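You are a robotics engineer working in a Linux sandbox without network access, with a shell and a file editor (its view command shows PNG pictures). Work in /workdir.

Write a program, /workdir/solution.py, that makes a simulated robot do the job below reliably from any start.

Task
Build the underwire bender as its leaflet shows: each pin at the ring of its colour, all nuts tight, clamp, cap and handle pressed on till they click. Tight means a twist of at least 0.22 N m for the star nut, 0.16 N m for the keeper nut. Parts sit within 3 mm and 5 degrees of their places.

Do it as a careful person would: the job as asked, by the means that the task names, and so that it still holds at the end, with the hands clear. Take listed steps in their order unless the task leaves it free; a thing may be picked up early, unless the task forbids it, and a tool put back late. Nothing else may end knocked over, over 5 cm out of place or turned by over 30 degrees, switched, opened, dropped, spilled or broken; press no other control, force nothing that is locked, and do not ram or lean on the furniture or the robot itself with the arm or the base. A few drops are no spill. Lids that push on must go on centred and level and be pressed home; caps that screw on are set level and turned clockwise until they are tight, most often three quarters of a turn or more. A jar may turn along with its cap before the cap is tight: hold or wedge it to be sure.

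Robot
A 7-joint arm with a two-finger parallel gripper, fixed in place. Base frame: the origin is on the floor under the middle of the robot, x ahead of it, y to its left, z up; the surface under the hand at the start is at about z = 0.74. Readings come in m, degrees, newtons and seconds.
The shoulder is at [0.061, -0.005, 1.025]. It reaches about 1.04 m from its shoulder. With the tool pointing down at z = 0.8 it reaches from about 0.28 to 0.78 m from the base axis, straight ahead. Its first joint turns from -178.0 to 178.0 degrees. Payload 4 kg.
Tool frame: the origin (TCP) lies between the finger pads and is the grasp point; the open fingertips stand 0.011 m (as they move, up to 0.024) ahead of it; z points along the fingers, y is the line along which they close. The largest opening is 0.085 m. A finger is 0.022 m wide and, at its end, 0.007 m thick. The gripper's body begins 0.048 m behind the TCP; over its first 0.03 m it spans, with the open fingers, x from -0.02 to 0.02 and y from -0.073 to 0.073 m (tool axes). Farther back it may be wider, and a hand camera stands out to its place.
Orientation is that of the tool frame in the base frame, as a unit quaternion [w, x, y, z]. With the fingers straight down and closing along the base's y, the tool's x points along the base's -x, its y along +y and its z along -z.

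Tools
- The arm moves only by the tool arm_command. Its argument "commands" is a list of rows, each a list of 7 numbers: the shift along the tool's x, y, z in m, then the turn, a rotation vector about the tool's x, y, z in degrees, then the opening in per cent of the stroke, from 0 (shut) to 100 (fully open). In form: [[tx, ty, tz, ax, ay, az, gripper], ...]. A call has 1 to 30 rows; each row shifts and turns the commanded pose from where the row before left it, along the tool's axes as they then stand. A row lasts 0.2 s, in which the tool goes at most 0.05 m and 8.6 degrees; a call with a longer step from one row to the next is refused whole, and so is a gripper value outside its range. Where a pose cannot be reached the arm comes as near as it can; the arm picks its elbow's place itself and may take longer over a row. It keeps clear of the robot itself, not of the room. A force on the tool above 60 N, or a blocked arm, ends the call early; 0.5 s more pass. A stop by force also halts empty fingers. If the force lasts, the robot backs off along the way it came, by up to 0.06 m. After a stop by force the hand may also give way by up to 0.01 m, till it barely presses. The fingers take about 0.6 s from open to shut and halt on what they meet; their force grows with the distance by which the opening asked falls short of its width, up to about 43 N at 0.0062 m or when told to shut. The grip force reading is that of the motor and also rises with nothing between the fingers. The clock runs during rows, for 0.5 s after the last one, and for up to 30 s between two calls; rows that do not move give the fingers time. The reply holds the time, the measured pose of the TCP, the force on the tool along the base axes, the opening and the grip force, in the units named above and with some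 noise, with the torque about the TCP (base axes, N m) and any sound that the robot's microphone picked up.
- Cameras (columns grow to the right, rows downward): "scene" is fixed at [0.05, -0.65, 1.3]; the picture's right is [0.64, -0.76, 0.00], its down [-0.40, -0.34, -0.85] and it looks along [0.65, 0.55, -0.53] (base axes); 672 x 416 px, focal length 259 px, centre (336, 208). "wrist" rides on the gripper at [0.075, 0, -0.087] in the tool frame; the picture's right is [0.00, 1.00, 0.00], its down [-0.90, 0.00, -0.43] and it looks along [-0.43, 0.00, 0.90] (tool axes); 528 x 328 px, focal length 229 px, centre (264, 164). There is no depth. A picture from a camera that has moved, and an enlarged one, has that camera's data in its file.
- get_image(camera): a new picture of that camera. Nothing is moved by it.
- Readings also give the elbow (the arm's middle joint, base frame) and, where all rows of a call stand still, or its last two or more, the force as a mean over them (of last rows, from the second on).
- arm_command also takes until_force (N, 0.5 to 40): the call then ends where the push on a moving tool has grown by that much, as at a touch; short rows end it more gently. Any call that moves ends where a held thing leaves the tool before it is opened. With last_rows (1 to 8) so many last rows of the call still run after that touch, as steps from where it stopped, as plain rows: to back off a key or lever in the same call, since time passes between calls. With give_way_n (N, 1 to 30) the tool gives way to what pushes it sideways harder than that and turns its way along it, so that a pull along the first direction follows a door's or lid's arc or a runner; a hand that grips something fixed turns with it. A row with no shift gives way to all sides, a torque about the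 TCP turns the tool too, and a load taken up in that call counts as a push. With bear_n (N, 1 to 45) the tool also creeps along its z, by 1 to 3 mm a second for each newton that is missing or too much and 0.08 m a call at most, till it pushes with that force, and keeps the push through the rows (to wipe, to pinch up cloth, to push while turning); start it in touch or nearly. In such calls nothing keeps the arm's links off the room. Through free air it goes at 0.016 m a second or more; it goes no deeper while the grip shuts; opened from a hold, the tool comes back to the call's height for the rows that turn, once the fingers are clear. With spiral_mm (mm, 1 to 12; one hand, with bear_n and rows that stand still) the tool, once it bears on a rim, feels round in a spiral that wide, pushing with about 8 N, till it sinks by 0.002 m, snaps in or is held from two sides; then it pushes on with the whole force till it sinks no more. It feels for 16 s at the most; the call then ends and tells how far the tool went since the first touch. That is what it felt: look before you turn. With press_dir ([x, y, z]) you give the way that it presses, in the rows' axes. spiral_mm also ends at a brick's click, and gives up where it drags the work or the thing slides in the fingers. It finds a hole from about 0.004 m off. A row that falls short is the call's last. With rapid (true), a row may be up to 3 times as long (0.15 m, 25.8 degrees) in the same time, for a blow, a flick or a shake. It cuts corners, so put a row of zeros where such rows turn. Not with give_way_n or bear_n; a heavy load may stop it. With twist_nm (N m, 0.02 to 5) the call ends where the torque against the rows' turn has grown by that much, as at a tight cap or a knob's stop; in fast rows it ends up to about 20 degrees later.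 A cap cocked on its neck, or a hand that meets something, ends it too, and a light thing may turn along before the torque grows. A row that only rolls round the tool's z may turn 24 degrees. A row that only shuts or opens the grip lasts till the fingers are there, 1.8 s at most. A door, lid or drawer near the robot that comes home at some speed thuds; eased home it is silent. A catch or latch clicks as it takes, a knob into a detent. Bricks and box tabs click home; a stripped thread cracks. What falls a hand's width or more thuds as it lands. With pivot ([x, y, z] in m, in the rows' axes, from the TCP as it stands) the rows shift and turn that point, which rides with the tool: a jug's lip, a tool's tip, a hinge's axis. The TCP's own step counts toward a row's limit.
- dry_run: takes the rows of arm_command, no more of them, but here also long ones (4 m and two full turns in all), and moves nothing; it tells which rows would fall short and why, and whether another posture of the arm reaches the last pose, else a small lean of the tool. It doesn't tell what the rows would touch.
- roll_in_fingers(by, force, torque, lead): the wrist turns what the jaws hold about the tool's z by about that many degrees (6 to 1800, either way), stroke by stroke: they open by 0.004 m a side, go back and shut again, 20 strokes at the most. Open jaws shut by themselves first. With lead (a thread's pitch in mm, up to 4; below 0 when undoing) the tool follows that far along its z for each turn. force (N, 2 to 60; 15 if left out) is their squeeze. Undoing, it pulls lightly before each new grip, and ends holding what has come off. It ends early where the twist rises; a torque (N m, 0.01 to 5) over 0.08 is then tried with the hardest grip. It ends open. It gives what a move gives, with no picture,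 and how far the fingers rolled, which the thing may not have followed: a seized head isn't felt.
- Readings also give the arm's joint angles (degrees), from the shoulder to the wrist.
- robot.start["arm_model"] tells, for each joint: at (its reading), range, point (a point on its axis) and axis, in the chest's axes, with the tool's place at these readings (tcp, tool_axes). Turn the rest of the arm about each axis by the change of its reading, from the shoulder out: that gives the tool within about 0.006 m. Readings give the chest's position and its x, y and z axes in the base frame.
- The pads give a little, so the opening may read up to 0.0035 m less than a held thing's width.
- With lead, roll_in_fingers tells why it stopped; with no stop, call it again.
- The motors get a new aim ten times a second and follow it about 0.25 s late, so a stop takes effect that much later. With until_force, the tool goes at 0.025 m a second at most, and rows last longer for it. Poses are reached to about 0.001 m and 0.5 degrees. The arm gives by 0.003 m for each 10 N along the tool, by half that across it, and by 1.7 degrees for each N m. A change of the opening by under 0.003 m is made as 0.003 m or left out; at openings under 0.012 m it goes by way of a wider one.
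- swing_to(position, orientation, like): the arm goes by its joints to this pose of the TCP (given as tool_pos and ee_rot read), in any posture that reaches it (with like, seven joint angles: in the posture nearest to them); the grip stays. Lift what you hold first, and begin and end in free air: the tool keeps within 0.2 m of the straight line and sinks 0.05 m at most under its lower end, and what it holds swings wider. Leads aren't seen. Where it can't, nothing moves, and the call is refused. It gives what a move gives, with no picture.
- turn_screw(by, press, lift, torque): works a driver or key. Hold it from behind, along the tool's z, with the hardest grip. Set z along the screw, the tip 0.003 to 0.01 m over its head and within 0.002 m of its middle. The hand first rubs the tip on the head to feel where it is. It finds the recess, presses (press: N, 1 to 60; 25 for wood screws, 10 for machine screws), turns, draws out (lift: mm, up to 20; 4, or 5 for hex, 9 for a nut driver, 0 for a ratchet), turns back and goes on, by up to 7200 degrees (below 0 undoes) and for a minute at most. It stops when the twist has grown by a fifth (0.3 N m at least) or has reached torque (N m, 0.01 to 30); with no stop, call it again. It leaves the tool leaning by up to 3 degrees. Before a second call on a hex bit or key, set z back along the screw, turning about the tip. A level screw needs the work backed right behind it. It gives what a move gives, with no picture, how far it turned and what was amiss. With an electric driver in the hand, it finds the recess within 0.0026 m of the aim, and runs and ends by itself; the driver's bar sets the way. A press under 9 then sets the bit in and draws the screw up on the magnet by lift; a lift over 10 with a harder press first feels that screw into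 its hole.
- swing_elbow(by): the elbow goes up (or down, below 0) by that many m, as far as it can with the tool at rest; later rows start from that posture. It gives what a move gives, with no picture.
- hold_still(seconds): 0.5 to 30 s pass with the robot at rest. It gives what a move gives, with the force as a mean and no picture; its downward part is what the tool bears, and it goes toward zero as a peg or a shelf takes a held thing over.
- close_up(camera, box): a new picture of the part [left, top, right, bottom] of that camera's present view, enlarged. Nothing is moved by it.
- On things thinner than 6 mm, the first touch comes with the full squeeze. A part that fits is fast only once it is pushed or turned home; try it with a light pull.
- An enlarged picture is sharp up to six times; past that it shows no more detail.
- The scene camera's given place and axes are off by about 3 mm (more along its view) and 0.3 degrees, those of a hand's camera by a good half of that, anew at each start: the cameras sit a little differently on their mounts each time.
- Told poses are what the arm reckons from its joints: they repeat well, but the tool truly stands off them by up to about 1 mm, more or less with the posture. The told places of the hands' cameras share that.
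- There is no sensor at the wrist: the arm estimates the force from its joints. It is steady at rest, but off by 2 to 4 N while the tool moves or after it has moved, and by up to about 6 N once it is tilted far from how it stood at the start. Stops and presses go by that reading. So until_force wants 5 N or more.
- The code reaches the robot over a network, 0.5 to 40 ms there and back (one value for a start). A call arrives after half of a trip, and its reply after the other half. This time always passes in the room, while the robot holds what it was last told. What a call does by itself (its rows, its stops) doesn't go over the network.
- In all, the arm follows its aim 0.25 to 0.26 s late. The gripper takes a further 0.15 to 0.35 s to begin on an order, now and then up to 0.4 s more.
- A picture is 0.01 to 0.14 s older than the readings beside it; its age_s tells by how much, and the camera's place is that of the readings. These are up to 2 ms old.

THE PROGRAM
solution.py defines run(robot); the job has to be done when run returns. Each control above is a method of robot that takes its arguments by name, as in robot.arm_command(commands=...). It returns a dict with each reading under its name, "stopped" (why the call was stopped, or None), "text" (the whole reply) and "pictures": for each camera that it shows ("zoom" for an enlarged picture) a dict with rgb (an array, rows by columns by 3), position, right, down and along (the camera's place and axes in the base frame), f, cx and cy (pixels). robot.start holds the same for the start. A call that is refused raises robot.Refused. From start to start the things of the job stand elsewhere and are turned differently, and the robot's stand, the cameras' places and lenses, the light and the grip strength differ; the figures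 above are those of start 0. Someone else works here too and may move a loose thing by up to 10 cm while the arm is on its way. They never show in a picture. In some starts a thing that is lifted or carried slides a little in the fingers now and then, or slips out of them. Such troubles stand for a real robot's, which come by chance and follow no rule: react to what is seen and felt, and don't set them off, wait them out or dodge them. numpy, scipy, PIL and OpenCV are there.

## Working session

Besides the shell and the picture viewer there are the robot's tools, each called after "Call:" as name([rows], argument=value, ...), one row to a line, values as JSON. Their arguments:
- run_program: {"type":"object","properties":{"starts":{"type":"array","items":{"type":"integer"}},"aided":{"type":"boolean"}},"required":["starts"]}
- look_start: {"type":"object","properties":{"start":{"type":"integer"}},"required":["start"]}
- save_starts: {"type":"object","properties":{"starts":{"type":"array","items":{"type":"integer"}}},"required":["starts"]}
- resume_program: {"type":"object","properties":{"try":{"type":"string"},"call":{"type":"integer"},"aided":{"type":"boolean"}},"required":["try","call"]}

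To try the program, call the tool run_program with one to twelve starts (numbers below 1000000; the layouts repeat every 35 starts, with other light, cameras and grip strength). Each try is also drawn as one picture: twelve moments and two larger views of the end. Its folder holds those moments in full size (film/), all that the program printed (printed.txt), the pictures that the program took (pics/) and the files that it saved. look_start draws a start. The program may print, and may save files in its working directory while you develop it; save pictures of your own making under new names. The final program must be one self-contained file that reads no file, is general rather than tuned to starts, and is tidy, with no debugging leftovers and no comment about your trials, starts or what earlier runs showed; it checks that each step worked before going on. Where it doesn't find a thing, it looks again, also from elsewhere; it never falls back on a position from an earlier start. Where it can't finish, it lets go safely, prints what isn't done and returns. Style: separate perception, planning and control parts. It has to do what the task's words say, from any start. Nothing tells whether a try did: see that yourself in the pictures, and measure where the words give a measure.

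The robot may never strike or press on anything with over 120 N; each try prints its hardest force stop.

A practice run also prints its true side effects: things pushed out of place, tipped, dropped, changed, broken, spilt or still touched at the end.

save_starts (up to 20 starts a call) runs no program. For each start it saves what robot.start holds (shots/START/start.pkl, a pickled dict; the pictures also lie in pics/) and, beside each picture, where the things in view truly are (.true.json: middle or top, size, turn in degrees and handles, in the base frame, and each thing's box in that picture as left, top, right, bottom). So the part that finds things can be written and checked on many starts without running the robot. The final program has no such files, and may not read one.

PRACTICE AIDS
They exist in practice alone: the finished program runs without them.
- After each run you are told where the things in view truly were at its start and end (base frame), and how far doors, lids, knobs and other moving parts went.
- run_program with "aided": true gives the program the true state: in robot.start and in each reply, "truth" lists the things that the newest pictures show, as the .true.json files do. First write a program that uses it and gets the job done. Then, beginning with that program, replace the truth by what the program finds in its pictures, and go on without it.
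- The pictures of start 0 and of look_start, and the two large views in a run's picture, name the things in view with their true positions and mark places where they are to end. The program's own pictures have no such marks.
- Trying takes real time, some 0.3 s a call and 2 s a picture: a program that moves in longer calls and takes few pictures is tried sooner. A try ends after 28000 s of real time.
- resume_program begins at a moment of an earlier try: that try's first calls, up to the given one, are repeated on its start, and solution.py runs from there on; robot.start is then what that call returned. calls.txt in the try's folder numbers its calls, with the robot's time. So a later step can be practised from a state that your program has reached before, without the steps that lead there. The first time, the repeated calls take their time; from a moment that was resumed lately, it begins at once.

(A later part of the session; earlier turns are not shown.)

```bash
cd /workdir && cat src/d_scene.py
```

```text
def tint_of(rgb, white):
    """Lightness, redness and yellowness of colours, against the colour of the bench."""
    tones = np.sqrt((rgb + 4.0) / (np.asarray(white, np.float32) + 4.0))
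    red, green, blue = tones[..., 0], tones[..., 1], tones[..., 2]
    lightness = (red + green + blue) / 3.0
    return np.stack([lightness, (red - green) / (lightness + 0.3), ((red + green) / 2.0 - blue) / (lightness + 0.3)], -1)


def likeness(tints, wanted):
    """From 0 to 1: how well colours match an entry of TINTS."""
    lightness, leeway, *hue = wanted
    hue_leeway = 0.009 + 0.25 * np.hypot(*hue)
    misfit = ((tints[..., 0] - lightness) / leeway) ** 2 + ((tints[..., 1:] - hue) ** 2).sum(-1) / hue_leeway ** 2
    return np.exp(-0.5 * misfit).astype(np.float32)


def bare(tints):
    """1 for the colours of the bench top and of the tape on it, in light or shade."""
    plain = (np.hypot(tints[..., 1], tints[..., 2]) < 0.035) & (tints[..., 0] > 0.62)
    return (plain | (likeness(tints, TAPE_TINT) > 0.3)).astype(np.float32)


def bench_colour(views, plate):
    """The usual colour of the bench top round the plate."""
    x, y = np.mgrid[-0.4:0.4:0.01, -0.2:0.1:0.01].reshape(2, -1)
    points = np.column_stack([x, y, np.full(len(x), -PLATE_THICKNESS)])
    points = carry(plate, points[((points < PLATE.box[0] - 0.02) | (points > PLATE.box[1] + 0.02))[:, :2].any(1)])
    return np.median(np.vstack([sample(view.rgb, view.project(points[view.shows(points)])) for view in views]), 0)


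def colour_support(views, white, name, pose):
    """How well the visible surface of a part at that pose has the part's colour."""
    shape, found = SHAPES[name], []
    for view in views:
        points = shape.spots[~shape.blocks(shape.spots, carry(inverse(pose), view.eye), 0.8 * MM)]
        points = carry(pose, points)
        pixels = view.project(points[view.shows(points)])
        found.append(likeness(tint_of(sample(view.smooth, pixels), white), TINTS[name]))
    found = np.concatenate(found)
    return float(found.sum() / (len(found) + 10.0))


def attitudes(name, tumbled):
    """Poses in which a thing may rest on a level floor, with its middle over the origin."""
    shape, rotations = SHAPES[name], [np.eye(3)]
    if name == "leaflet":
        return [frame(3.5 * MM * UP, turn("x", 90.0 - LEAFLET_LEAN))]
    if shape.is_round and (tumbled or shape.size[2] > 2.0 * shape.size[0]):
        rotations.append(turn("y", 90.0))
    if tumbled and name not in REVERSIBLE:
        rotations.append(turn("y", 180.0))
    return [frame(-(rotation @ shape.middle) + np.abs(rotation[2]) @ shape.size / 2.0 * UP, rotation) for rotation in rotations]


def resting_freedom(shape, pose, spread):
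    """How a resting part's pose may differ from a guess: level things stay level, lying ones may lean."""
    if shape.is_round and abs(pose[2, 2]) > 0.9:
        return on_bench(spread, 0.0, 0.6 * MM)
    if shape.is_round:
        return on_bench(spread, 6.0, spread) + freedoms(turns=[8.0 * unit(np.cross(pose[:3, 2], UP))])
    return on_bench(spread, 4.0, 0.6 * MM)


def plan_outline(shape, rest, step):
    """Points and tangents of the edges that a resting thing shows from above, at their commonest height."""
    points, tangents = shape.edges(carry(inverse(rest), 10.0 * UP), step)
    points, tangents = carry(rest, points), tangents @ rest[:3, :3].T
    beside = cKDTree(points[:, :2]).query_ball_point(points[:, :2], 1.5 * MM + step)
    topmost = np.array([points[others, 2].max() for others in beside]) < points[:, 2] + 3.0 * MM
    near = (np.abs(points[:, 2, None] - points[:, 2]) < 3.0 * MM) & topmost & (points[:, 2] < 0.1)
    main = near[near.sum(1).argmax()]
    return points[main], tangents[main]


@dataclass(eq=False)
class Sighting:
    score: float
    name: str
    pose: np.ndarray


def rate(views, white, name, pose, freedom=None, reach=3.0):
    """A guess fitted to the pictures and rated by its edges and its colour."""
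    shape = SHAPES[name]
    views = [view for view in views if view.shows(carry(pose, shape.spots[:20])).any()]
    if not views:
        return Sighting(0.0, name, pose)
    pose = align(views, shape, pose, freedom or resting_freedom(shape, pose, 3.0 * MM), reach)
    return Sighting(edge_support(views, shape, pose) * colour_support(views, white, name, pose) ** 0.5, name, pose)


class Finder:
    """Looks for things of known shape and colour in a few views of a patch of the bench."""

    def __init__(self, views, bench, low, high):
        self.views, self.bench = views, bench
        self.charts = [Chart(bench.origin, low, high, cell) for cell in (1.5 * MM, 3.0 * MM)]
        self.tints = [tint_of(view.smooth, bench.white) for view in views]

    def colour(self, chart, test, level):
        """From 0 to 1 for each cell: whether all views pass a test of their tints at that height."""
        layers = (chart.lay(view, np.log1p(8.0 * test(tints)), level) for view, tints in zip(self.views, self.tints))
        return np.expm1(chart.merge(self.views, layers, level, 0.001)) / 8.0

    def _guesses(self, name, rest, floor, count):
        """Poses at which the outline and the colour of a thing seen from above match best."""
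        shape, rest = SHAPES[name], shifted(rest, floor * UP)
        chart = self.charts[int(shape.size.max() > 0.06)]
        points, tangents = plan_outline(shape, rest, chart.cell / 2.0)
        level, body = points[:, 2].mean(), carry(rest, shape.spots)
        grain = chart.grain(self.views, level)
        colour = self.colour(chart, lambda tints: likeness(tints, TINTS[name]), level - 2.0 * MM)
        turns = 1 if shape.is_round and abs(rest[2, 2]) > 0.9 else int(4.5 * np.abs(points[:, :2]).max() / chart.cell)
        best, yaws = np.zeros(chart.size[::-1], np.float32), np.zeros(chart.size[::-1], np.float32)
        for yaw in np.arange(turns) * 360.0 / turns:
            rotation = turn("z", yaw)
            score = 0.1 + answer(grain, stencil(points @ rotation.T, tangents @ rotation.T, chart.cell))
            score *= 0.05 + np.maximum(cv2.filter2D(colour, -1, footprint(body @ rotation.T, chart.cell)), 0.0)
            yaws[score > best] = yaw
            best = np.maximum(best, score)
        best *= ndimage.binary_dilation(np.abs(self.bench.floors(chart) - floor) < MM, iterations=2)
        return [frame(chart.points(cell), chart.origin[:3, :3] @ turn("z", yaws[cell[::-1]])) @ rest
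                for cell in peaks(best, count, 5)]

    def sightings(self, name, floors, tumbled, count):
        guesses = [guess for floor in floors for rest in attitudes(name, tumbled)
                   for guess in self._guesses(name, rest, floor, count)]
        if not guesses:
            return []
        found = [rate(self.views, self.bench.white, name, guess) for guess in guesses]
        best = max(found, key=lambda sighting: sighting.score).pose
        if SHAPES[name].is_round and abs(best[2, 2]) < 0.9:
            found += [rate(self.views, self.bench.white, name, guess) for guess in leaning(SHAPES[name], best)]
        return found

    def bench_top(self):
        """Corners of the area that has the bench's colour."""
        chart = self.charts[1]
        plain = ndimage.binary_opening(self.colour(chart, bare, 0.0) > 0.5, iterations=2)
        return chart.points(cv2.convexHull(np.argwhere(plain)[:, ::-1].astype(np.int32))[:, 0])

    def clutter(self):
        """Points on whatever stands on the bench and is none of the known things.

        A column is solid up to the height at which some view sees past it, to the bench or to a known thing.
        """
        chart, behind = self.charts[1], []
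        for view, tints in zip(self.views, self.tints):
            mask = bare(tints)
            for points in (part.points for part in self.bench.located()):
                points = points[carry(inverse(view.pose), points)[:, 2] > 0.02]
                if len(points):
                    outline = cv2.convexHull(np.round(view.project(points)).astype(np.int32))
                    cv2.fillConvexPoly(mask, outline, 1.0)
                    cv2.polylines(mask, [outline], True, 1.0, 7)
            behind.append(cv2.medianBlur(mask, 5) * view.clear)
        solid = ndimage.binary_erosion(self.bench.floors(chart) == 0.0, iterations=2, border_value=1)
        found = []
        for level in np.arange(4.0 * MM, 0.15, 5.0 * MM):
            seen = sum(chart.lay(view, view.clear, level) > 0.99 for view in self.views)
            free = sum(chart.lay(view, mask, level) > 0.5 for view, mask in zip(self.views, behind))
            above = solid & (free == 0) & (seen > 0)
            shell = solid & ~ndimage.binary_erosion(above) if found else above & False
            found.append(chart.points(np.argwhere(shell)[:, ::-1], level - 5.0 * MM))
            solid = above
        tall = np.argwhere(solid)[:, ::-1]
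        return np.vstack(found + [chart.points(tall, level) for level in np.arange(0.145, 0.25, 0.02)])


def leaning(shape, pose):
    """Guesses for a lying thing that may rest with one end on something."""
    middle, side = carry(pose, shape.middle), unit(np.cross(pose[:3, 2], UP))
    slopes = np.radians([-40.0, -20.0, 20.0, 40.0])
    return [nudged(pose, np.array([*(abs(np.sin(slope)) * shape.size[2] / 2.0 * UP), *(slope * side)]), middle) for slope in slopes]


class Bench:
    """What is known of the bench and of the things on it."""
    SURE = 0.28

    def __init__(self, plate):
        self.base = Part("base plate", plate, seated=True)
        self.parts = [self.base, Part("leaflet"), Part("pin rack")] + [Part(step.name) for step in STEPS]
        self.white, self.top, self.rings = None, None, {}
        self.clutter, self.mistakes = np.empty((0, 3)), []

    @property
    def plate(self):
        return self.base.pose

    @property
    def origin(self):
        return shifted(self.plate, -PLATE_THICKNESS * UP)

    @property
    def z(self):
        return self.origin[2, 3]

    def located(self):
        return [part for part in self.parts if part.pose is not None]

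    def loose(self, name):
        return [part for part in self.parts if part.name == name and not part.seated]

    def seated(self, name):
        return next(part for part in self.parts if part.name == name and part.seated)

    def seat(self, step):
        """The pose in which a step's part belongs."""
        base = self.plate if step.carrier is None else self.seated(step.carrier).pose
        return base @ frame((np.array(step.seat) + (*self.rings.get(step.name, (0.0, 0.0)), 0.0)) * MM)

    def obstacles(self, without=None):
        return np.vstack([self.clutter, *[part.points for part in self.located() if part is not without]])

    def floors(self, chart):
        """For each cell the height at which a thing would rest there; negative where none can."""
        floors = np.full(chart.size[::-1], -1.0, np.float32)
        chart.fill(floors, self.top, 0.0)
        chart.fill(floors, self.base.points, PLATE_THICKNESS)
        for part in self.located():
            if part.name == "pin rack":
                chart.fill(floors, part.points, RACK_HOLE_FLOOR)
            elif not part.seated:
                chart.fill(floors, part.points, -1.0)
        return floors

    def screen(self, view, without=None):
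        """Tells a view which known things may hide others."""
        view.screens[1:] = [(part.shape, part.pose) for part in self.located() if part is not without]
        return view

    def plausible(self, sighting):
        """A sighting's score, lowered far from the plate; 0 inside a known thing or where it proved wrong."""
        shape = SHAPES[sighting.name]
        middle, points = carry(sighting.pose, shape.middle), carry(sighting.pose, shape.spots)
        if any(name == sighting.name and np.linalg.norm(place - middle) < 8.0 * MM for name, place in self.mistakes):
            return 0.0
        for other in self.located():
            inside = other.shape.contains(carry(inverse(other.pose), points), MM).mean()
            if inside > 0.15 or np.linalg.norm(other.middle - middle) < 10.0 * MM:
                return 0.0
        return sighting.score * np.interp(abs(carry(inverse(self.plate), middle)[0]), (0.42, 0.5), (1.0, 0.6))

    def find_missing(self, finder, tumbled, least=SURE):
        """Looks for all things whose place is unknown, the most striking ones first."""
        for names in [[name] for name in TINTS if name not in LOOK_ALIKES] + [LOOK_ALIKES]:
            missing = [part for part in self.parts if part.name in names and part.pose is None]
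            for view in finder.views:
                self.screen(view)
            found = []
            for name in {part.name for part in missing}:
                floors = [RACK_HOLE_FLOOR] if name in STOP_PINS else [0.0]
                floors = {*floors, 0.0, PLATE_THICKNESS} if tumbled and name in PINCHES else floors
                count = 12 if name in LOOK_ALIKES + ("leaflet",) else 5
                found += finder.sightings(name, floors, tumbled and name in PINCHES, count)
            while missing:
                found = [sighting for sighting in found if any(part.name == sighting.name for part in missing)]
                best = max(found, key=self.plausible, default=None)
                if best is None or self.plausible(best) < least:
                    break
                part = next(part for part in missing if part.name == best.name)
                part.pose = best.pose
                missing.remove(part)
                if len(self.clutter):
                    self.clutter = self.clutter[cKDTree(part.points[:, :2]).query(self.clutter[:, :2])[0] > 12.0 * MM]

    def disown(self, part):
        """Notes that a part is not where it was taken to be."""
        self.mistakes.append((part.name, part.middle))
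        part.pose = None

    def recheck(self, views):
        """Forgets the place of each loose thing that the views should show there and don't."""
        for part in self.located():
            if part.seated or part.name == "leaflet":
                continue
            spots = carry(part.pose, part.shape.spots[:40])
            showing = [view for view in views if self.screen(view, part).shows(spots).mean() > 0.8
                       and unit(view.eye - part.middle)[2] > 0.75]
            if len(showing) > 1:
                seen = rate(showing, self.white, part.name, part.pose)
                part.last_seen, part.pose = part.middle, seen.pose if seen.score > self.SURE - 0.05 else None

    def find_rings(self, views):
        """Notes at which of the plate's holes the ring of each stop pin's colour is painted."""
        redness = []
        for hole in STOP_HOLES:
            points = carry(self.plate, np.column_stack([arc(*hole, 7.5), np.zeros(49)]) * MM)
            colours = [sample(view.smooth, view.project(points[view.shows(points)])) for view in views]
            redness.append(np.median(tint_of(np.vstack(colours), self.white)[:, 1]))
        for name in STOP_PINS:
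            match = np.array(redness) / TINTS[name][2]
            if match.max() < 0.4:
                raise Trouble(f"the ring for the {name} is not in sight")
            self.rings[name] = STOP_HOLES[match.argmax()]


def fit_hold(view, shape, hold):
    """A held part's pose in the tool frame, which may have slid along the pads, and how well the picture bears it out."""
    x, y, z = view.tool[:3, :3].T

    def fitted(guess, slide):
        pose = view.tool @ guess
        turns = [3.0 * y, 0.5 * x] + [2.0 * pose[:3, 2]] * (not shape.is_round)
        pose = align([view], shape, pose, freedoms([2.0 * MM * x, 0.7 * MM * y, slide * z], turns), 6.0)
        return inverse(view.tool) @ pose, edge_support([view], shape, pose)

    steady, free = fitted(hold, 0.1 * MM), fitted(hold, 2.0 * MM)
    if steady[1] < 0.55:
        slides = itertools.product(np.arange(-6.0, 7.0, 3.0) * MM, np.arange(-3.0, 10.0, 3.0) * MM, np.radians([-10.0, 0.0, 10.0]))
        guesses = [nudged(hold, np.array([dx, 0.0, dz, 0.0, tilt, 0.0]), fingertip(view.opening) * UP) for dx, dz, tilt in slides]
        free = max([free] + [fitted(guess, 2.0 * MM) for guess in guesses], key=lambda fit: fit[1])
    slid = np.linalg.norm(carry(free[0], shape.middle) - carry(steady[0], shape.middle)) > 1.6 * MM
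    return free if slid and free[1] > steady[1] + 0.03 else steady
```

```bash
cd /workdir && cat src/e_plan.py src/f_grasp.py
```

```text
# ======================================================================== planning

def tool_rotation(azimuth, tilt=0.0, roll=0.0):
    """Fingers down with the camera toward the azimuth; a positive tilt leans the fingers that way."""
    return turn("z", azimuth) @ turn("y", -tilt) @ turn("x", 180.0 + roll)


def tool_angles(pose):
    azimuth, pitch, roll = Rotation.from_matrix(pose[:3, :3] @ turn("x", 180.0)).as_euler("ZYX", degrees=True)
    return np.array([azimuth, -pitch, roll])


class Reach:
    """The arm's kinematics in its elbow-up posture."""

    def __init__(self, start):
        chest = frame(start["chest position"], np.array(start["chest axes"]).T)
        points = carry(chest, start["arm_model"]["point"])
        self.shoulder = np.array([*points[0, :2], points[1, 2]])
        self.upper, self.fore = np.linalg.norm(points[3] - points[1]), np.linalg.norm(points[5] - points[3])
        self.hand = np.linalg.norm(carry(chest, start["arm_model"]["tcp"]) - points[5])

    def bearing(self, point):
        return np.degrees(np.arctan2(point[1] - self.shoulder[1], point[0] - self.shoulder[0]))

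    def radius(self, point):
        return np.linalg.norm(np.asarray(point)[..., :2] - self.shoulder[:2], axis=-1)

    def joints(self, poses):
        """Joint angles for an array of tool poses; the elbow's is negative where they are too far."""
        poses = np.asarray(poses)
        wrist = poses[:, :3, 3] - self.hand * poses[:, :3, 2] - self.shoulder
        span, a, b = np.linalg.norm(wrist, axis=1), self.upper, self.fore
        base = np.arctan2(wrist[:, 1], wrist[:, 0])
        elbow = np.arccos(np.clip((span ** 2 - a * a - b * b) / (2 * a * b), -1.0, 1.0))
        shoulder = np.arccos(wrist[:, 2] / span) - np.arctan2(b * np.sin(elbow), a + b * np.cos(elbow))
        forearm = Rotation.from_euler("ZY", np.column_stack([base, shoulder + elbow])).as_matrix()
        rest = forearm.transpose(0, 2, 1) @ poses[:, :3, :3] @ turn("z", 180.0)
        return np.degrees(np.column_stack([
            base, shoulder, 0.0 * base, np.where(span < a + b, elbow, -1.0), -np.arctan2(rest[:, 1, 2], rest[:, 0, 2]),
            np.arccos(np.clip(rest[:, 2, 2], -1.0, 1.0)), -np.arctan2(rest[:, 2, 1], -rest[:, 2, 0])]))

    def slack(self, poses):
        """Degrees left to the nearest joint limit or singular posture."""
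        q = self.joints(poses)
        return np.min([170.0 - np.abs(q[:, 0]), q[:, 1] - 6.0, q[:, 3] - 14.0, 141.0 - q[:, 3], 130.0 - np.abs(q[:, 4]),
                       q[:, 5] - 12.0, 114.0 - q[:, 5], 158.0 - np.abs(q[:, 6])], axis=0)

    def at_radius(self, point, radius):
        """The point moved toward or away from the arm's base."""
        return point + (radius - self.radius(point)) * unit((point - self.shoulder) * (1.0, 1.0, 0.0))

    def blend(self, start, goal):
        """Poses along a line that bows round the base; the wrist turns the way that stays inside its range."""
        ends = [tool_angles(pose) for pose in (start, goal)]
        for angles, pose in zip(ends, (start, goal)):
            bearing = self.bearing(pose[:3, 3])
            angles[0] = bearing + wrapped(angles[0] - bearing)
        way, least = goal[:3, 3] - start[:3, 3], min(self.radius(start[:3, 3]), self.radius(goal[:3, 3]), 0.42)
        count = int(max(np.linalg.norm(way) / 0.02, np.linalg.norm(ends[1] - ends[0]) / 4.0)) + 1
        poses = []
        for share in np.arange(1, count + 1) / count:
            point = start[:3, 3] + share * way
            angles = ends[0] + share * (ends[1] - ends[0])
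            poses.append(frame(self.at_radius(point, max(self.radius(point), least)), tool_rotation(*angles)))
        return poses


FINGER_GAP = 4.0 * MM
HOVER = 50.0 * MM
TILTS = (0, 10, -10, 20, -20, 30, -30, 35, -35, 40, -40, 45, -45, 50, 55)


def hand_boxes(*openings):
    """Rows of (low corner, high corner) in the tool frame."""
    boxes = np.array([box for opening in openings for box in finger_boxes(opening)] + BODY_BOXES) * MM
    return np.stack([boxes[:, 0::2], boxes[:, 1::2]], 1)


def load_box(shape, hold):
    points = carry(hold, shape.surface)
    return np.array([[points.min(0), points.max(0)]])


def spans(tool, boxes):
    """Lowest and highest coordinates of each box in the base frame."""
    middles, halves = carry(tool, boxes.mean(1)), (boxes[:, 1] - boxes[:, 0]) / 2.0 @ np.abs(tool[:3, :3]).T
    return middles - halves, middles + halves


def clearance(tool, boxes, points, limit, above=-np.inf):
    """Least distance, up to the limit, from the boxes to those points that stand above a height."""
    low, high = spans(tool, boxes)
    least, most = low.min(0) - limit, high.max(0) + limit
    points = points[points[:, 2] > max(least[2], above)]
    points = points[((points > least) & (points < most)).all(1)]
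    local, found = carry(inverse(tool), points).astype(np.float32), limit
    for box, bottom in zip(boxes.astype(np.float32), low[:, 2]):
        near = local[points[:, 2] > bottom - limit]
        if len(near):
            gaps = np.maximum(np.maximum(box[0] - near, near - box[1]), 0.0)
            found = min(found, float(np.sqrt(np.einsum("ij,ij->i", gaps, gaps).min())))
    return found


def pinch_azimuths(pinch, pose):
    """The tool's azimuths at which level jaws meet the faces squarely."""
    if pinch.across is None and abs(pose[2, 2]) > 0.96:
        return np.arange(0.0, 360.0, 10.0)
    across = unit(np.cross(pose[:3, 2], UP)) if pinch.across is None else pose[:3, :3] @ pinch.across
    return heading(across) + np.array([-90.0, 90.0]) if abs(across[2]) < 0.25 else np.empty(0)


def pinch_pose(pinch, shape, pose, azimuth, tilt):
    """The tool's pose for a pinch: the pads cover the faces and stay off whatever the part rests on.

    On a lying part they also keep back from the end that they point to, so that it can be stood on that end.
    """
    point = carry(pose, np.array(pinch.point) * MM)
    rotation, tip = tool_rotation(azimuth, tilt), fingertip(pinch.width * MM)
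    anchor = rotation @ (-PAD_HALF_WIDTH * np.clip(tilt / 50.0, -1.0, 1.0), 0.0, tip)
    lowest, foremost = (rotation @ (side * PAD_HALF_WIDTH * np.sign(tilt), 0.0, tip) for side in (-1.0, 1.0))
    depth = pinch.depth * MM
    if pose[2, 2] < 0.96:
        depth = min(point[2] - carry(pose, shape.surface)[:, 2].min() - 1.5 * MM, 12.0 * MM)
    if abs(pose[2, 2]) < 0.7 and pinch.across is None and tilt:
        ahead = unit(rotation[:, 2] * (1.0, 1.0, 0.0))
        room = ((carry(pose, shape.surface) - point) @ ahead).max() - 1.5 * MM
        anchor = anchor + max((foremost - anchor) @ ahead - room, 0.0) * ahead
    return frame(point - (anchor[0], anchor[1], depth + lowest[2]), rotation)


def squared_up(hold, pinch):
    """A part's pose in the tool frame once the closing pads have centred and squared it."""
    point = carry(hold, np.array(pinch.point) * MM)
    if pinch.across is None:
        axis = hold[:3, 2]
        step = np.cross(axis, unit(axis * (1.0, 0.0, 1.0)))
    else:
        across = unit(hold[:3, :3] @ pinch.across)
        step = np.cross(across, (0.0, np.sign(across[1]), 0.0))
    return nudged(hold, np.array([0.0, -point[1], 0.0, *step]), point)


@dataclass
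class Move:
    """A way to take a part and to set it down."""
    pinch: Pinch
    pick: np.ndarray
    hold: np.ndarray
    place: np.ndarray
    cost: float

    @property
    def opening(self):
        return min(self.pinch.width * MM + 2.0 * FINGER_GAP, STROKE)


class Planner:
    """Chooses grasps, places and routes that the arm can reach and that keep the hand clear."""
    AMPLE, LEAST, ROUTE_GAP = 9.0 * MM, 1.5 * MM, 14.0 * MM

    def __init__(self, reach, bench):
        self.reach, self.bench = reach, bench

    def posture_costs(self, tools, rise):
        """What each pose costs the arm, there and that much higher up."""
        tools = np.array(tools)
        raised = tools.copy()
        raised[:, 2, 3] += rise
        slack = np.minimum(self.reach.slack(tools), self.reach.slack(raised))
        lean = np.degrees(np.arccos(np.clip(-tools[:, 2, 2], -1.0, 1.0)))
        wrist = self.reach.joints(tools)[:, 6]
        costs = (lean / 12.0) ** 2 + (wrist / 100.0) ** 2 + 0.02 * np.maximum(16.0 - slack, 0.0) ** 2
        return np.where(slack > 0.0, costs, np.inf)

    def crowding(self, tool, boxes, points):
        """What the hand's nearness to other things costs at a grasp."""
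        bottoms = spans(tool, boxes)[0][:, 2]
        pads, body = bottoms[:-len(BODY_BOXES)].min(), bottoms[-len(BODY_BOXES):].min()
        gap = clearance(tool, boxes, points, self.AMPLE, min(pads, body - 2.0 * self.AMPLE))
        if pads < self.bench.z + 0.3 * MM or body < self.bench.z + 2.0 * self.AMPLE or gap < self.LEAST:
            return np.inf
        return 0.5 * ((self.AMPLE - gap) / MM) ** 2

    def cheapest(self, tools, costs, boxes, points):
        best = (np.inf, None)
        for index in np.argsort(costs):
            if costs[index] >= best[0]:
                break
            total = costs[index] + self.crowding(tools[index], boxes, points)
            if total < best[0]:
                best = (total, tools[index])
        return best

    def grasps(self, part):
        """(cost, pinch, tool pose) of the grasps within reach, the cheapest first."""
        found = [(pinch, pinch_pose(pinch, part.shape, part.pose, azimuth, tilt)) for pinch in PINCHES[part.name]
                 for azimuth in pinch_azimuths(pinch, part.pose) for tilt in TILTS]
        costs = self.posture_costs([tool for _, tool in found], HOVER) if found else []
        return sorted(((cost + pinch.cost, pinch, tool) for cost, (pinch, tool) in zip(costs, found) if cost < np.inf),
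                      key=lambda grasp: grasp[0])

    def placing(self, part, pinch, hold, goals, rise, most_lean, points):
        """(cost, tool pose) of the best way to bring a held part to one of the goals, given as (cost, pose)."""
        spins = [flat(0, 0, 0, spin) for spin in (range(0, 360, 10) if part.is_round else [0])]
        tools = np.array([goal @ spin for _, goal in goals for spin in spins]) @ inverse(hold)
        costs = np.repeat([cost for cost, _ in goals], len(spins)) + self.posture_costs(tools, rise)
        costs[(-tools[:, 2, 2] < np.cos(np.radians(most_lean + 0.5))) | (np.abs(tools[:, 2, 1]) > 0.1)] = np.inf
        width = pinch.width * MM
        return self.cheapest(tools, costs, hand_boxes(width, width + 2.0 * FINGER_GAP), points)

    def move(self, part, goals, rise, most_lean):
        """The cheapest way to take a part to one of the goals, or None."""
        points, own = self.bench.obstacles(part), carry(part.pose, part.shape.surface)
        if not goals:
            return None
        best, known = Move(None, None, None, None, np.inf), {}
        for cost, pinch, tool in self.grasps(part):
            if cost >= best.cost:
                break
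            hold = squared_up(inverse(tool) @ part.pose, pinch)
            key = (pinch, *np.round(hold[:3, 2:] if part.is_round else hold[:3], 3).ravel())
            if key not in known:
                known[key] = self.placing(part, pinch, hold, goals, rise, most_lean, points)
            cost, place = cost + known[key][0], known[key][1]
            if cost < best.cost:
                width = pinch.width * MM
                opened = min(width + 2.0 * FINGER_GAP, STROKE)
                cost += self.crowding(tool, hand_boxes(width, opened), points)
                if cost < best.cost and clearance(tool, hand_boxes(opened), own, MM) >= 0.8 * MM:
                    best = Move(pinch, tool, hold, place, cost)
        return best if best.cost < np.inf else None

    def spots(self, part, near):
        """(cost, point) of a few free places on the bench where the arm works at ease."""
        grid = np.mgrid[-0.36:0.36:0.012, -0.24:0.12:0.012].reshape(2, -1).T
        points = carry(self.bench.origin, np.column_stack([grid, np.zeros(len(grid))]))
        edge = self.bench.top[:, :2].astype(np.float32)
        inside = [cv2.pointPolygonTest(edge, (float(x), float(y)), True) for x, y, _ in points]
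        planned = [carry(self.bench.seat(step), SHAPES[step.name].surface) for step in STEPS if step.carrier is None]
        room = cKDTree(np.vstack([self.bench.obstacles(part), *planned])[:, :2]).query(points[:, :2], distance_upper_bound=0.2)[0]
        room = np.minimum(np.minimum(room, inside), 0.2) - part.shape.size.max() / 2.0
        costs = (np.maximum(0.045 - room, 0.0) / 0.01) ** 2 + np.linalg.norm(points - near, axis=1) / 0.2
        costs += (np.maximum(np.abs(self.reach.radius(points) - 0.5) - 0.08, 0.0) / 0.02) ** 2
        costs[room < 0.012] = np.inf
        found = []
        while len(found) < 4 and costs.min() < np.inf:
            index = costs.argmin()
            found.append((costs[index], points[index]))
            costs[np.linalg.norm(points - points[index], axis=1) < 0.06] = np.inf
        return found

    def standing(self, part, near):
        """Goals that stand a part upright on a free place."""
        yaws = [0.0] if part.is_round else np.arange(0.0, 360.0, 15.0)
        middle = frame(-part.shape.middle * (1.0, 1.0, 0.0))
        return [(cost, flat(*point, yaw) @ middle) for cost, point in self.spots(part, near) for yaw in yaws]

    def lying(self, part, near):
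        """Goals that lay a round part down so that it can next be taken from its top end and stood up."""
        pinch, points, goals = PINCHES[part.name][0], self.bench.obstacles(part), []
        boxes = hand_boxes(pinch.width * MM + 2.0 * FINGER_GAP)
        for (cost, point), azimuth in itertools.product(self.spots(part, near), range(0, 360, 20)):
            axes = turn("z", azimuth) @ turn("y", -90.0)
            goal = frame(point + part.shape.size[0] / 2.0 * UP - axes @ part.shape.middle, axes)
            tool = pinch_pose(pinch, part.shape, goal, azimuth, 45.0)
            cost += self.posture_costs([tool], HOVER)[0]
            if cost < np.inf:
                goals.append((cost + self.crowding(tool, boxes, points), goal))
        return [goal for goal in goals if goal[0] < np.inf]

    def _ease(self, part, points):
        """The cost of the best grasp of a part among these obstacles."""
        best = np.inf
        for cost, pinch, tool in self.grasps(part):
            if cost >= best:
                break
            width = pinch.width * MM
            best = min(best, cost + self.crowding(tool, hand_boxes(width, width + 2.0 * FINGER_GAP), points))
        return best

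    def neighbours(self, points, within):
        """(distance, part) of the loose parts of the kit that lie so near to some points, the nearest first."""
        tree = cKDTree(points[:, :2])
        found = [(tree.query(part.points[:, :2], distance_upper_bound=within)[0].min(), part)
                 for part in self.bench.located() if part.name in PINCHES and not part.seated]
        return sorted((pair for pair in found if pair[0] < within), key=lambda pair: pair[0])

    def shut_in(self, step):
        """The loose parts that would be hard to get at once the step is done."""
        added = carry(self.bench.seat(step), SHAPES[step.name].surface)
        found = []
        for distance, part in self.neighbours(added, 0.07):
            points = self.bench.obstacles(part)
            if part.name != step.name and (
                    distance < 4.0 * MM or self._ease(part, np.vstack([points, added])) > self._ease(part, points) + 15.0):
                found.append(part)
        return found

    def staging(self, part):
        """A move that leaves a part easier to take: upright in the open, or else lying ready to be stood up."""
        move = self.move(part, self.standing(part, part.middle), HOVER, max(TILTS))
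        if move is None and part.is_round:
            move = self.move(part, self.lying(part, part.middle), HOVER, max(TILTS))
        return move

    def pressing(self, part):
        """A tool pose that sets the shut fingertips on top of a part, or None."""
        top = carry(part.pose, part.shape.box[1] * UP)
        rotations = [tool_rotation(azimuth, tilt) for azimuth in range(0, 360, 10) for tilt in (0, 10, -10, 20)]
        tools = [frame(top - fingertip(0.0) * rotation[:, 2], rotation) for rotation in rotations]
        return self.cheapest(tools, self.posture_costs(tools, HOVER), hand_boxes(0.0), self.bench.obstacles(part))[1]

    def viewpoint(self, spot, height):
        """A tool pose from which the camera looks at a spot on the bench from about that height, or None."""
        tools, costs = [], []
        for slant, swerve, drop in itertools.product(range(-35, 45, 5), range(-60, 61, 30), (0.0, 0.04)):
            rotation = tool_rotation(yaw_of(self.bench.plate) + 90.0 + swerve, CAMERA_TILT + slant)
            along = rotation @ MOUNT[:3, 2]
            tools.append(frame(spot + along * (height - drop) / along[2] - rotation @ MOUNT[:3, 3], rotation))
            costs.append((slant / 15.0) ** 2 + (swerve / 30.0) ** 2 + drop / 0.04)
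        costs = np.where(self.reach.slack(tools) > 8.0, costs, np.inf)
        boxes, points = hand_boxes(STROKE), self.bench.obstacles()
        return next((tools[index] for index in np.argsort(costs) if costs[index] < np.inf
                     and clearance(tools[index], boxes, points, 0.025) >= 0.025), None)

    def _way_out(self, end, level, pull, upright):
        """Two poses: straight up toward a level as far as the arm goes, then on that level, drawn in and perhaps upright."""
        steps = [shifted(end, share * (level - end[2, 3]) * UP) for share in np.linspace(0.0, 1.0, 6)]
        slack = self.reach.slack(steps)
        above = steps[np.flatnonzero(slack >= min(slack[0], 0.0) - 2.0)[-1]]
        radius = self.reach.radius(end[:3, 3])
        point = self.reach.at_radius(steps[-1][:3, 3], max(radius - pull, min(radius + pull, 0.45)))
        return above, frame(point, tool_rotation(tool_angles(end)[0]) if upright else end[:3, :3])

    def route(self, start, goal, boxes):
        """Waypoints up, across and down, as low and as straight as keeps the hand and its load clear."""
        points, least_slack = self.bench.obstacles(), min(0.0, self.reach.slack([start, goal]).min()) - 4.0
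        hang = min(spans(frame(rotation=end[:3, :3]), boxes)[0][:, 2].min() for end in (start, goal))
        lowest = max(start[2, 3], goal[2, 3], self.bench.z + self.ROUTE_GAP - hang)
        ways = itertools.product((0.0, 0.015, 0.03, 0.05, 0.08, 0.12, 0.2), (0.0, 0.05, 0.1, 0.2), (False, True))
        for rise, pull, upright in sorted(ways, key=lambda way: way[0] + 0.7 * way[1] + 0.03 * way[2]):
            out, back = (self._way_out(end, lowest + rise, pull, upright) for end in (start, goal))
            corners = [*out, *back[::-1]]
            path = corners[:1] + [pose for a, b in zip(corners, corners[1:])
                                  if not np.allclose(a, b) for pose in self.reach.blend(a, b)]
            if self.reach.slack(path).min() > least_slack and self._is_clear(path, boxes, points):
                return [*path, goal]
        raise Trouble("there is no clear way for the hand")

    def _is_clear(self, path, boxes, points):
        """Whether a path keeps its distance; it may begin and end nearer to things than that."""
        ends = [(end[:3, 3], clearance(end, boxes, points, self.ROUTE_GAP)) for end in (path[0], path[-1])]
        for tool in path:
            wanted = min(max(gap - MM, 3.0 * MM) + 0.1 * np.linalg.norm(tool[:3, 3] - place) for place, gap in ends)
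            wanted = min(wanted, self.ROUTE_GAP)
            if clearance(tool, boxes, points, wanted) < wanted or spans(tool, boxes)[0][:, 2].min() < self.bench.z + 8.0 * MM:
                return False
        return True
```

```bash
cd /workdir && cat src/g_control.py
```

```text
# ======================================================================== control

class Arm:
    """The robot's controls, in terms of tool poses in the base frame."""
    ROW_SHIFT, ROW_TURN, ROWS = 0.045, 8.2, 30

    def __init__(self, robot):
        self.robot, self.reach = robot, Reach(robot.start)
        self.mount, self.opening, self.clicks = MOUNT, STROKE, 0
        self._read(robot.start)
        self.aim = self.pose
        picture = robot.start["pictures"]["wrist"]
        self.focal, self.frame_size = picture["f"], np.array(picture["rgb"].shape[1::-1], float)

    def _read(self, reply):
        w, x, y, z = reply["ee_rot"]
        self.pose = frame(reply["tool_pos"], Rotation.from_quat([x, y, z, w]).as_matrix())
        self.width, self.force = reply["grip_width"], np.array(reply["force"])
        self.joints, self.stopped = reply["joint angles"], reply["stopped"]
        self.clicks += any(word in str(reply.get("heard")) for word in ("snap", "click"))

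    def call(self, control, **arguments):
        try:
            reply = getattr(self.robot, control)(**arguments)
        except self.robot.Refused as refusal:
            raise Trouble(f"{control} was refused: {refusal}") from refusal
        if "tool_pos" in reply:
            self._read(reply)
        return reply

    def _row(self, shift=(0.0, 0.0, 0.0), rotation=(0.0, 0.0, 0.0)):
        return [float(value) for value in (*shift, *rotation, 100.0 * self.opening / STROKE)]

    def _rows(self, waypoints):
        """Rows through the waypoints, with the pose that each leads to; short hops are joined."""
        rows, at = [], self.aim
        for index, goal in enumerate(waypoints):
            if len(waypoints) > index + 1 and self._on_the_way(at, goal, waypoints[index + 1]):
                continue
            distance, angle = gap_between(at, goal)
            count = max(int(np.ceil(max(distance / self.ROW_SHIFT, angle / self.ROW_TURN))), 1)
            shift = (goal[:3, 3] - at[:3, 3]) / count
            rotation = Rotation.from_matrix(at[:3, :3].T @ goal[:3, :3]).as_rotvec() / count
            for _ in range(count):
                row = self._row(at[:3, :3].T @ shift, np.degrees(rotation))
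                at = frame(at[:3, 3] + shift, at[:3, :3] @ cv2.Rodrigues(rotation)[0])
                rows.append((row, at))
        return rows

    def _on_the_way(self, at, via, goal):
        distance, angle = gap_between(at, goal)
        detour = gap_between(at, via)[0] + gap_between(via, goal)[0] - distance
        return distance < self.ROW_SHIFT and angle < self.ROW_TURN and detour < 0.1 * MM

    def _off_aim(self, distance, angle):
        return np.any(np.greater(gap_between(self.aim, self.pose), (distance, angle)))

    def follow(self, waypoints, rest=0, **options):
        """Moves through the waypoints and rests for so many rows; tells whether it came to the end of them."""
        rows = self._rows(waypoints)
        rows += [(self._row(), rows[-1][1])] * rest
        for first in range(0, len(rows), self.ROWS):
            batch = rows[first:first + self.ROWS]
            reply = self.call("arm_command", commands=[row for row, _ in batch], **options)
            self.aim = batch[-1][1]
            if not self.stopped and any(key.startswith("out of reach") for key in reply) and self._off_aim(3.0 * MM, 2.0):
                self.stopped = "out of reach"
            if self.stopped:
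                self.aim = self.pose
                return False
        return True

    def glide(self, waypoints, rest=3):
        """A move through free air, after which the reckoned aim is trimmed to the readings."""
        arrived = self.follow(waypoints, rest) and not self._off_aim(8.0 * MM, 5.0)
        if not arrived or (rest and self._off_aim(1.2 * MM, 0.8)):
            self.aim = self.pose
        if not arrived:
            raise Trouble(f"a free move fell short: {self.stopped}")

    def rise(self, height):
        self.glide([shifted(self.aim, height * UP)], rest=0)

    def trim(self, goal):
        """Takes out the small level offset that a move leaves."""
        for _ in range(3):
            offset = (goal[:3, 3] - self.pose[:3, 3]) * (1.0, 1.0, 0.0)
            if np.linalg.norm(offset) < 0.35 * MM:
                return
            self.glide([shifted(self.aim, offset)], rest=2)

    def feel_down(self, z, force):
        """Goes straight down to a height or till it touches; gives how far above that height it ends."""
        self.follow([shifted(self.aim, (z - self.pose[2, 3]) * UP)], until_force=force)
        return self.pose[2, 3] - z

    def spiral(self, width):
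        """Feels round for a hole, bearing straight down."""
        down = [float(value) for value in -self.pose[2, :3]]
        self.call("arm_command", commands=[self._row()] * 5, bear_n=10.0, spiral_mm=width / MM, press_dir=down)
        self.aim = self.pose

    def push_till_click(self, most):
        """Bears down harder and harder, up to that force, and eases off; tells whether something clicked."""
        before, idle = self.clicks, self.force[2]
        for _ in range(20):
            went = self.follow([shifted(self.aim, -2.2 * MM * UP)], rest=2)
            if not went or self.clicks > before or self.force[2] - min(idle, 3.0) > most:
                break
        self.follow([shifted(self.aim, (self.pose[2, 3] + 2.0 * MM - self.aim[2, 3]) * UP)], rest=1)
        return self.clicks > before

    def roll(self, degrees, lead, torque):
        """Turns a nut stroke by stroke and ends open; tells whether the torque was reached."""
        self.call("roll_in_fingers", by=float(degrees), lead=lead, torque=torque)
        self.aim, self.opening = self.pose, self.width
        return "rose to the torque" in str(self.stopped)

    def grip(self, opening):
        self.opening = float(np.clip(opening, 0.0, STROKE))
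        self.call("arm_command", commands=[self._row()])

    def unwind(self):
        """Turns the last joint back to the middle of its range."""
        self.glide([self.aim @ flat(0.0, 0.0, 0.0, share * self.joints[6]) for share in (0.25, 0.5, 0.75, 1.0)], rest=0)

    def mind_elbow(self):
        """Brings the elbow back up, as the planner takes it to be."""
        if abs(self.joints[2]) > 20.0:
            self.call("swing_elbow", by=0.3)

    @property
    def contorted(self):
        return abs(self.joints[2]) > 60.0 or self.joints[1] < 0.0 or abs(self.joints[6]) > 168.0

    def stand_by(self, bearing, floor):
        """Goes up and takes an easy posture, looking down from high over the bench."""
        place = self.reach.shoulder + turn("z", bearing) @ (0.42, 0.0, 0.0)
        pose = frame((*place[:2], floor + 0.36), tool_rotation(bearing, CAMERA_TILT))
        self.follow([shifted(self.aim, max(pose[2, 3] - self.aim[2, 3], 0.0) * UP)])
        x, y, z, w = Rotation.from_matrix(pose[:3, :3]).as_quat().tolist()
        self.call("swing_to", position=pose[:3, 3].tolist(), orientation=[w, x, y, z],
                  like=self.reach.joints([pose])[0].tolist())
        self.aim = self.pose

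    def look(self, point=None, span=None):
        """A wrist picture; with a point and a span (m), enlarged to show that much around it."""
        zoom, size = 1.0, self.frame_size
        if span is not None:
            local = carry(inverse(self.pose @ self.mount), point)
            zoom = float(np.clip(size[1] * local[2] / (self.focal * span), 1.0, 6.0))
        if zoom > 1.1:
            half = size / zoom / 2.0
            middle = np.clip(size / 2.0 + self.focal * local[:2] / local[2], half, size - half)
            picture = self.call("close_up", camera="wrist", box=[*(middle - half).tolist(), *(middle + half).tolist()])
            return View(picture["pictures"]["zoom"], self.pose, self.mount, self.width)
        return View(self.call("get_image", camera="wrist")["pictures"]["wrist"], self.pose, self.mount, self.width)
```

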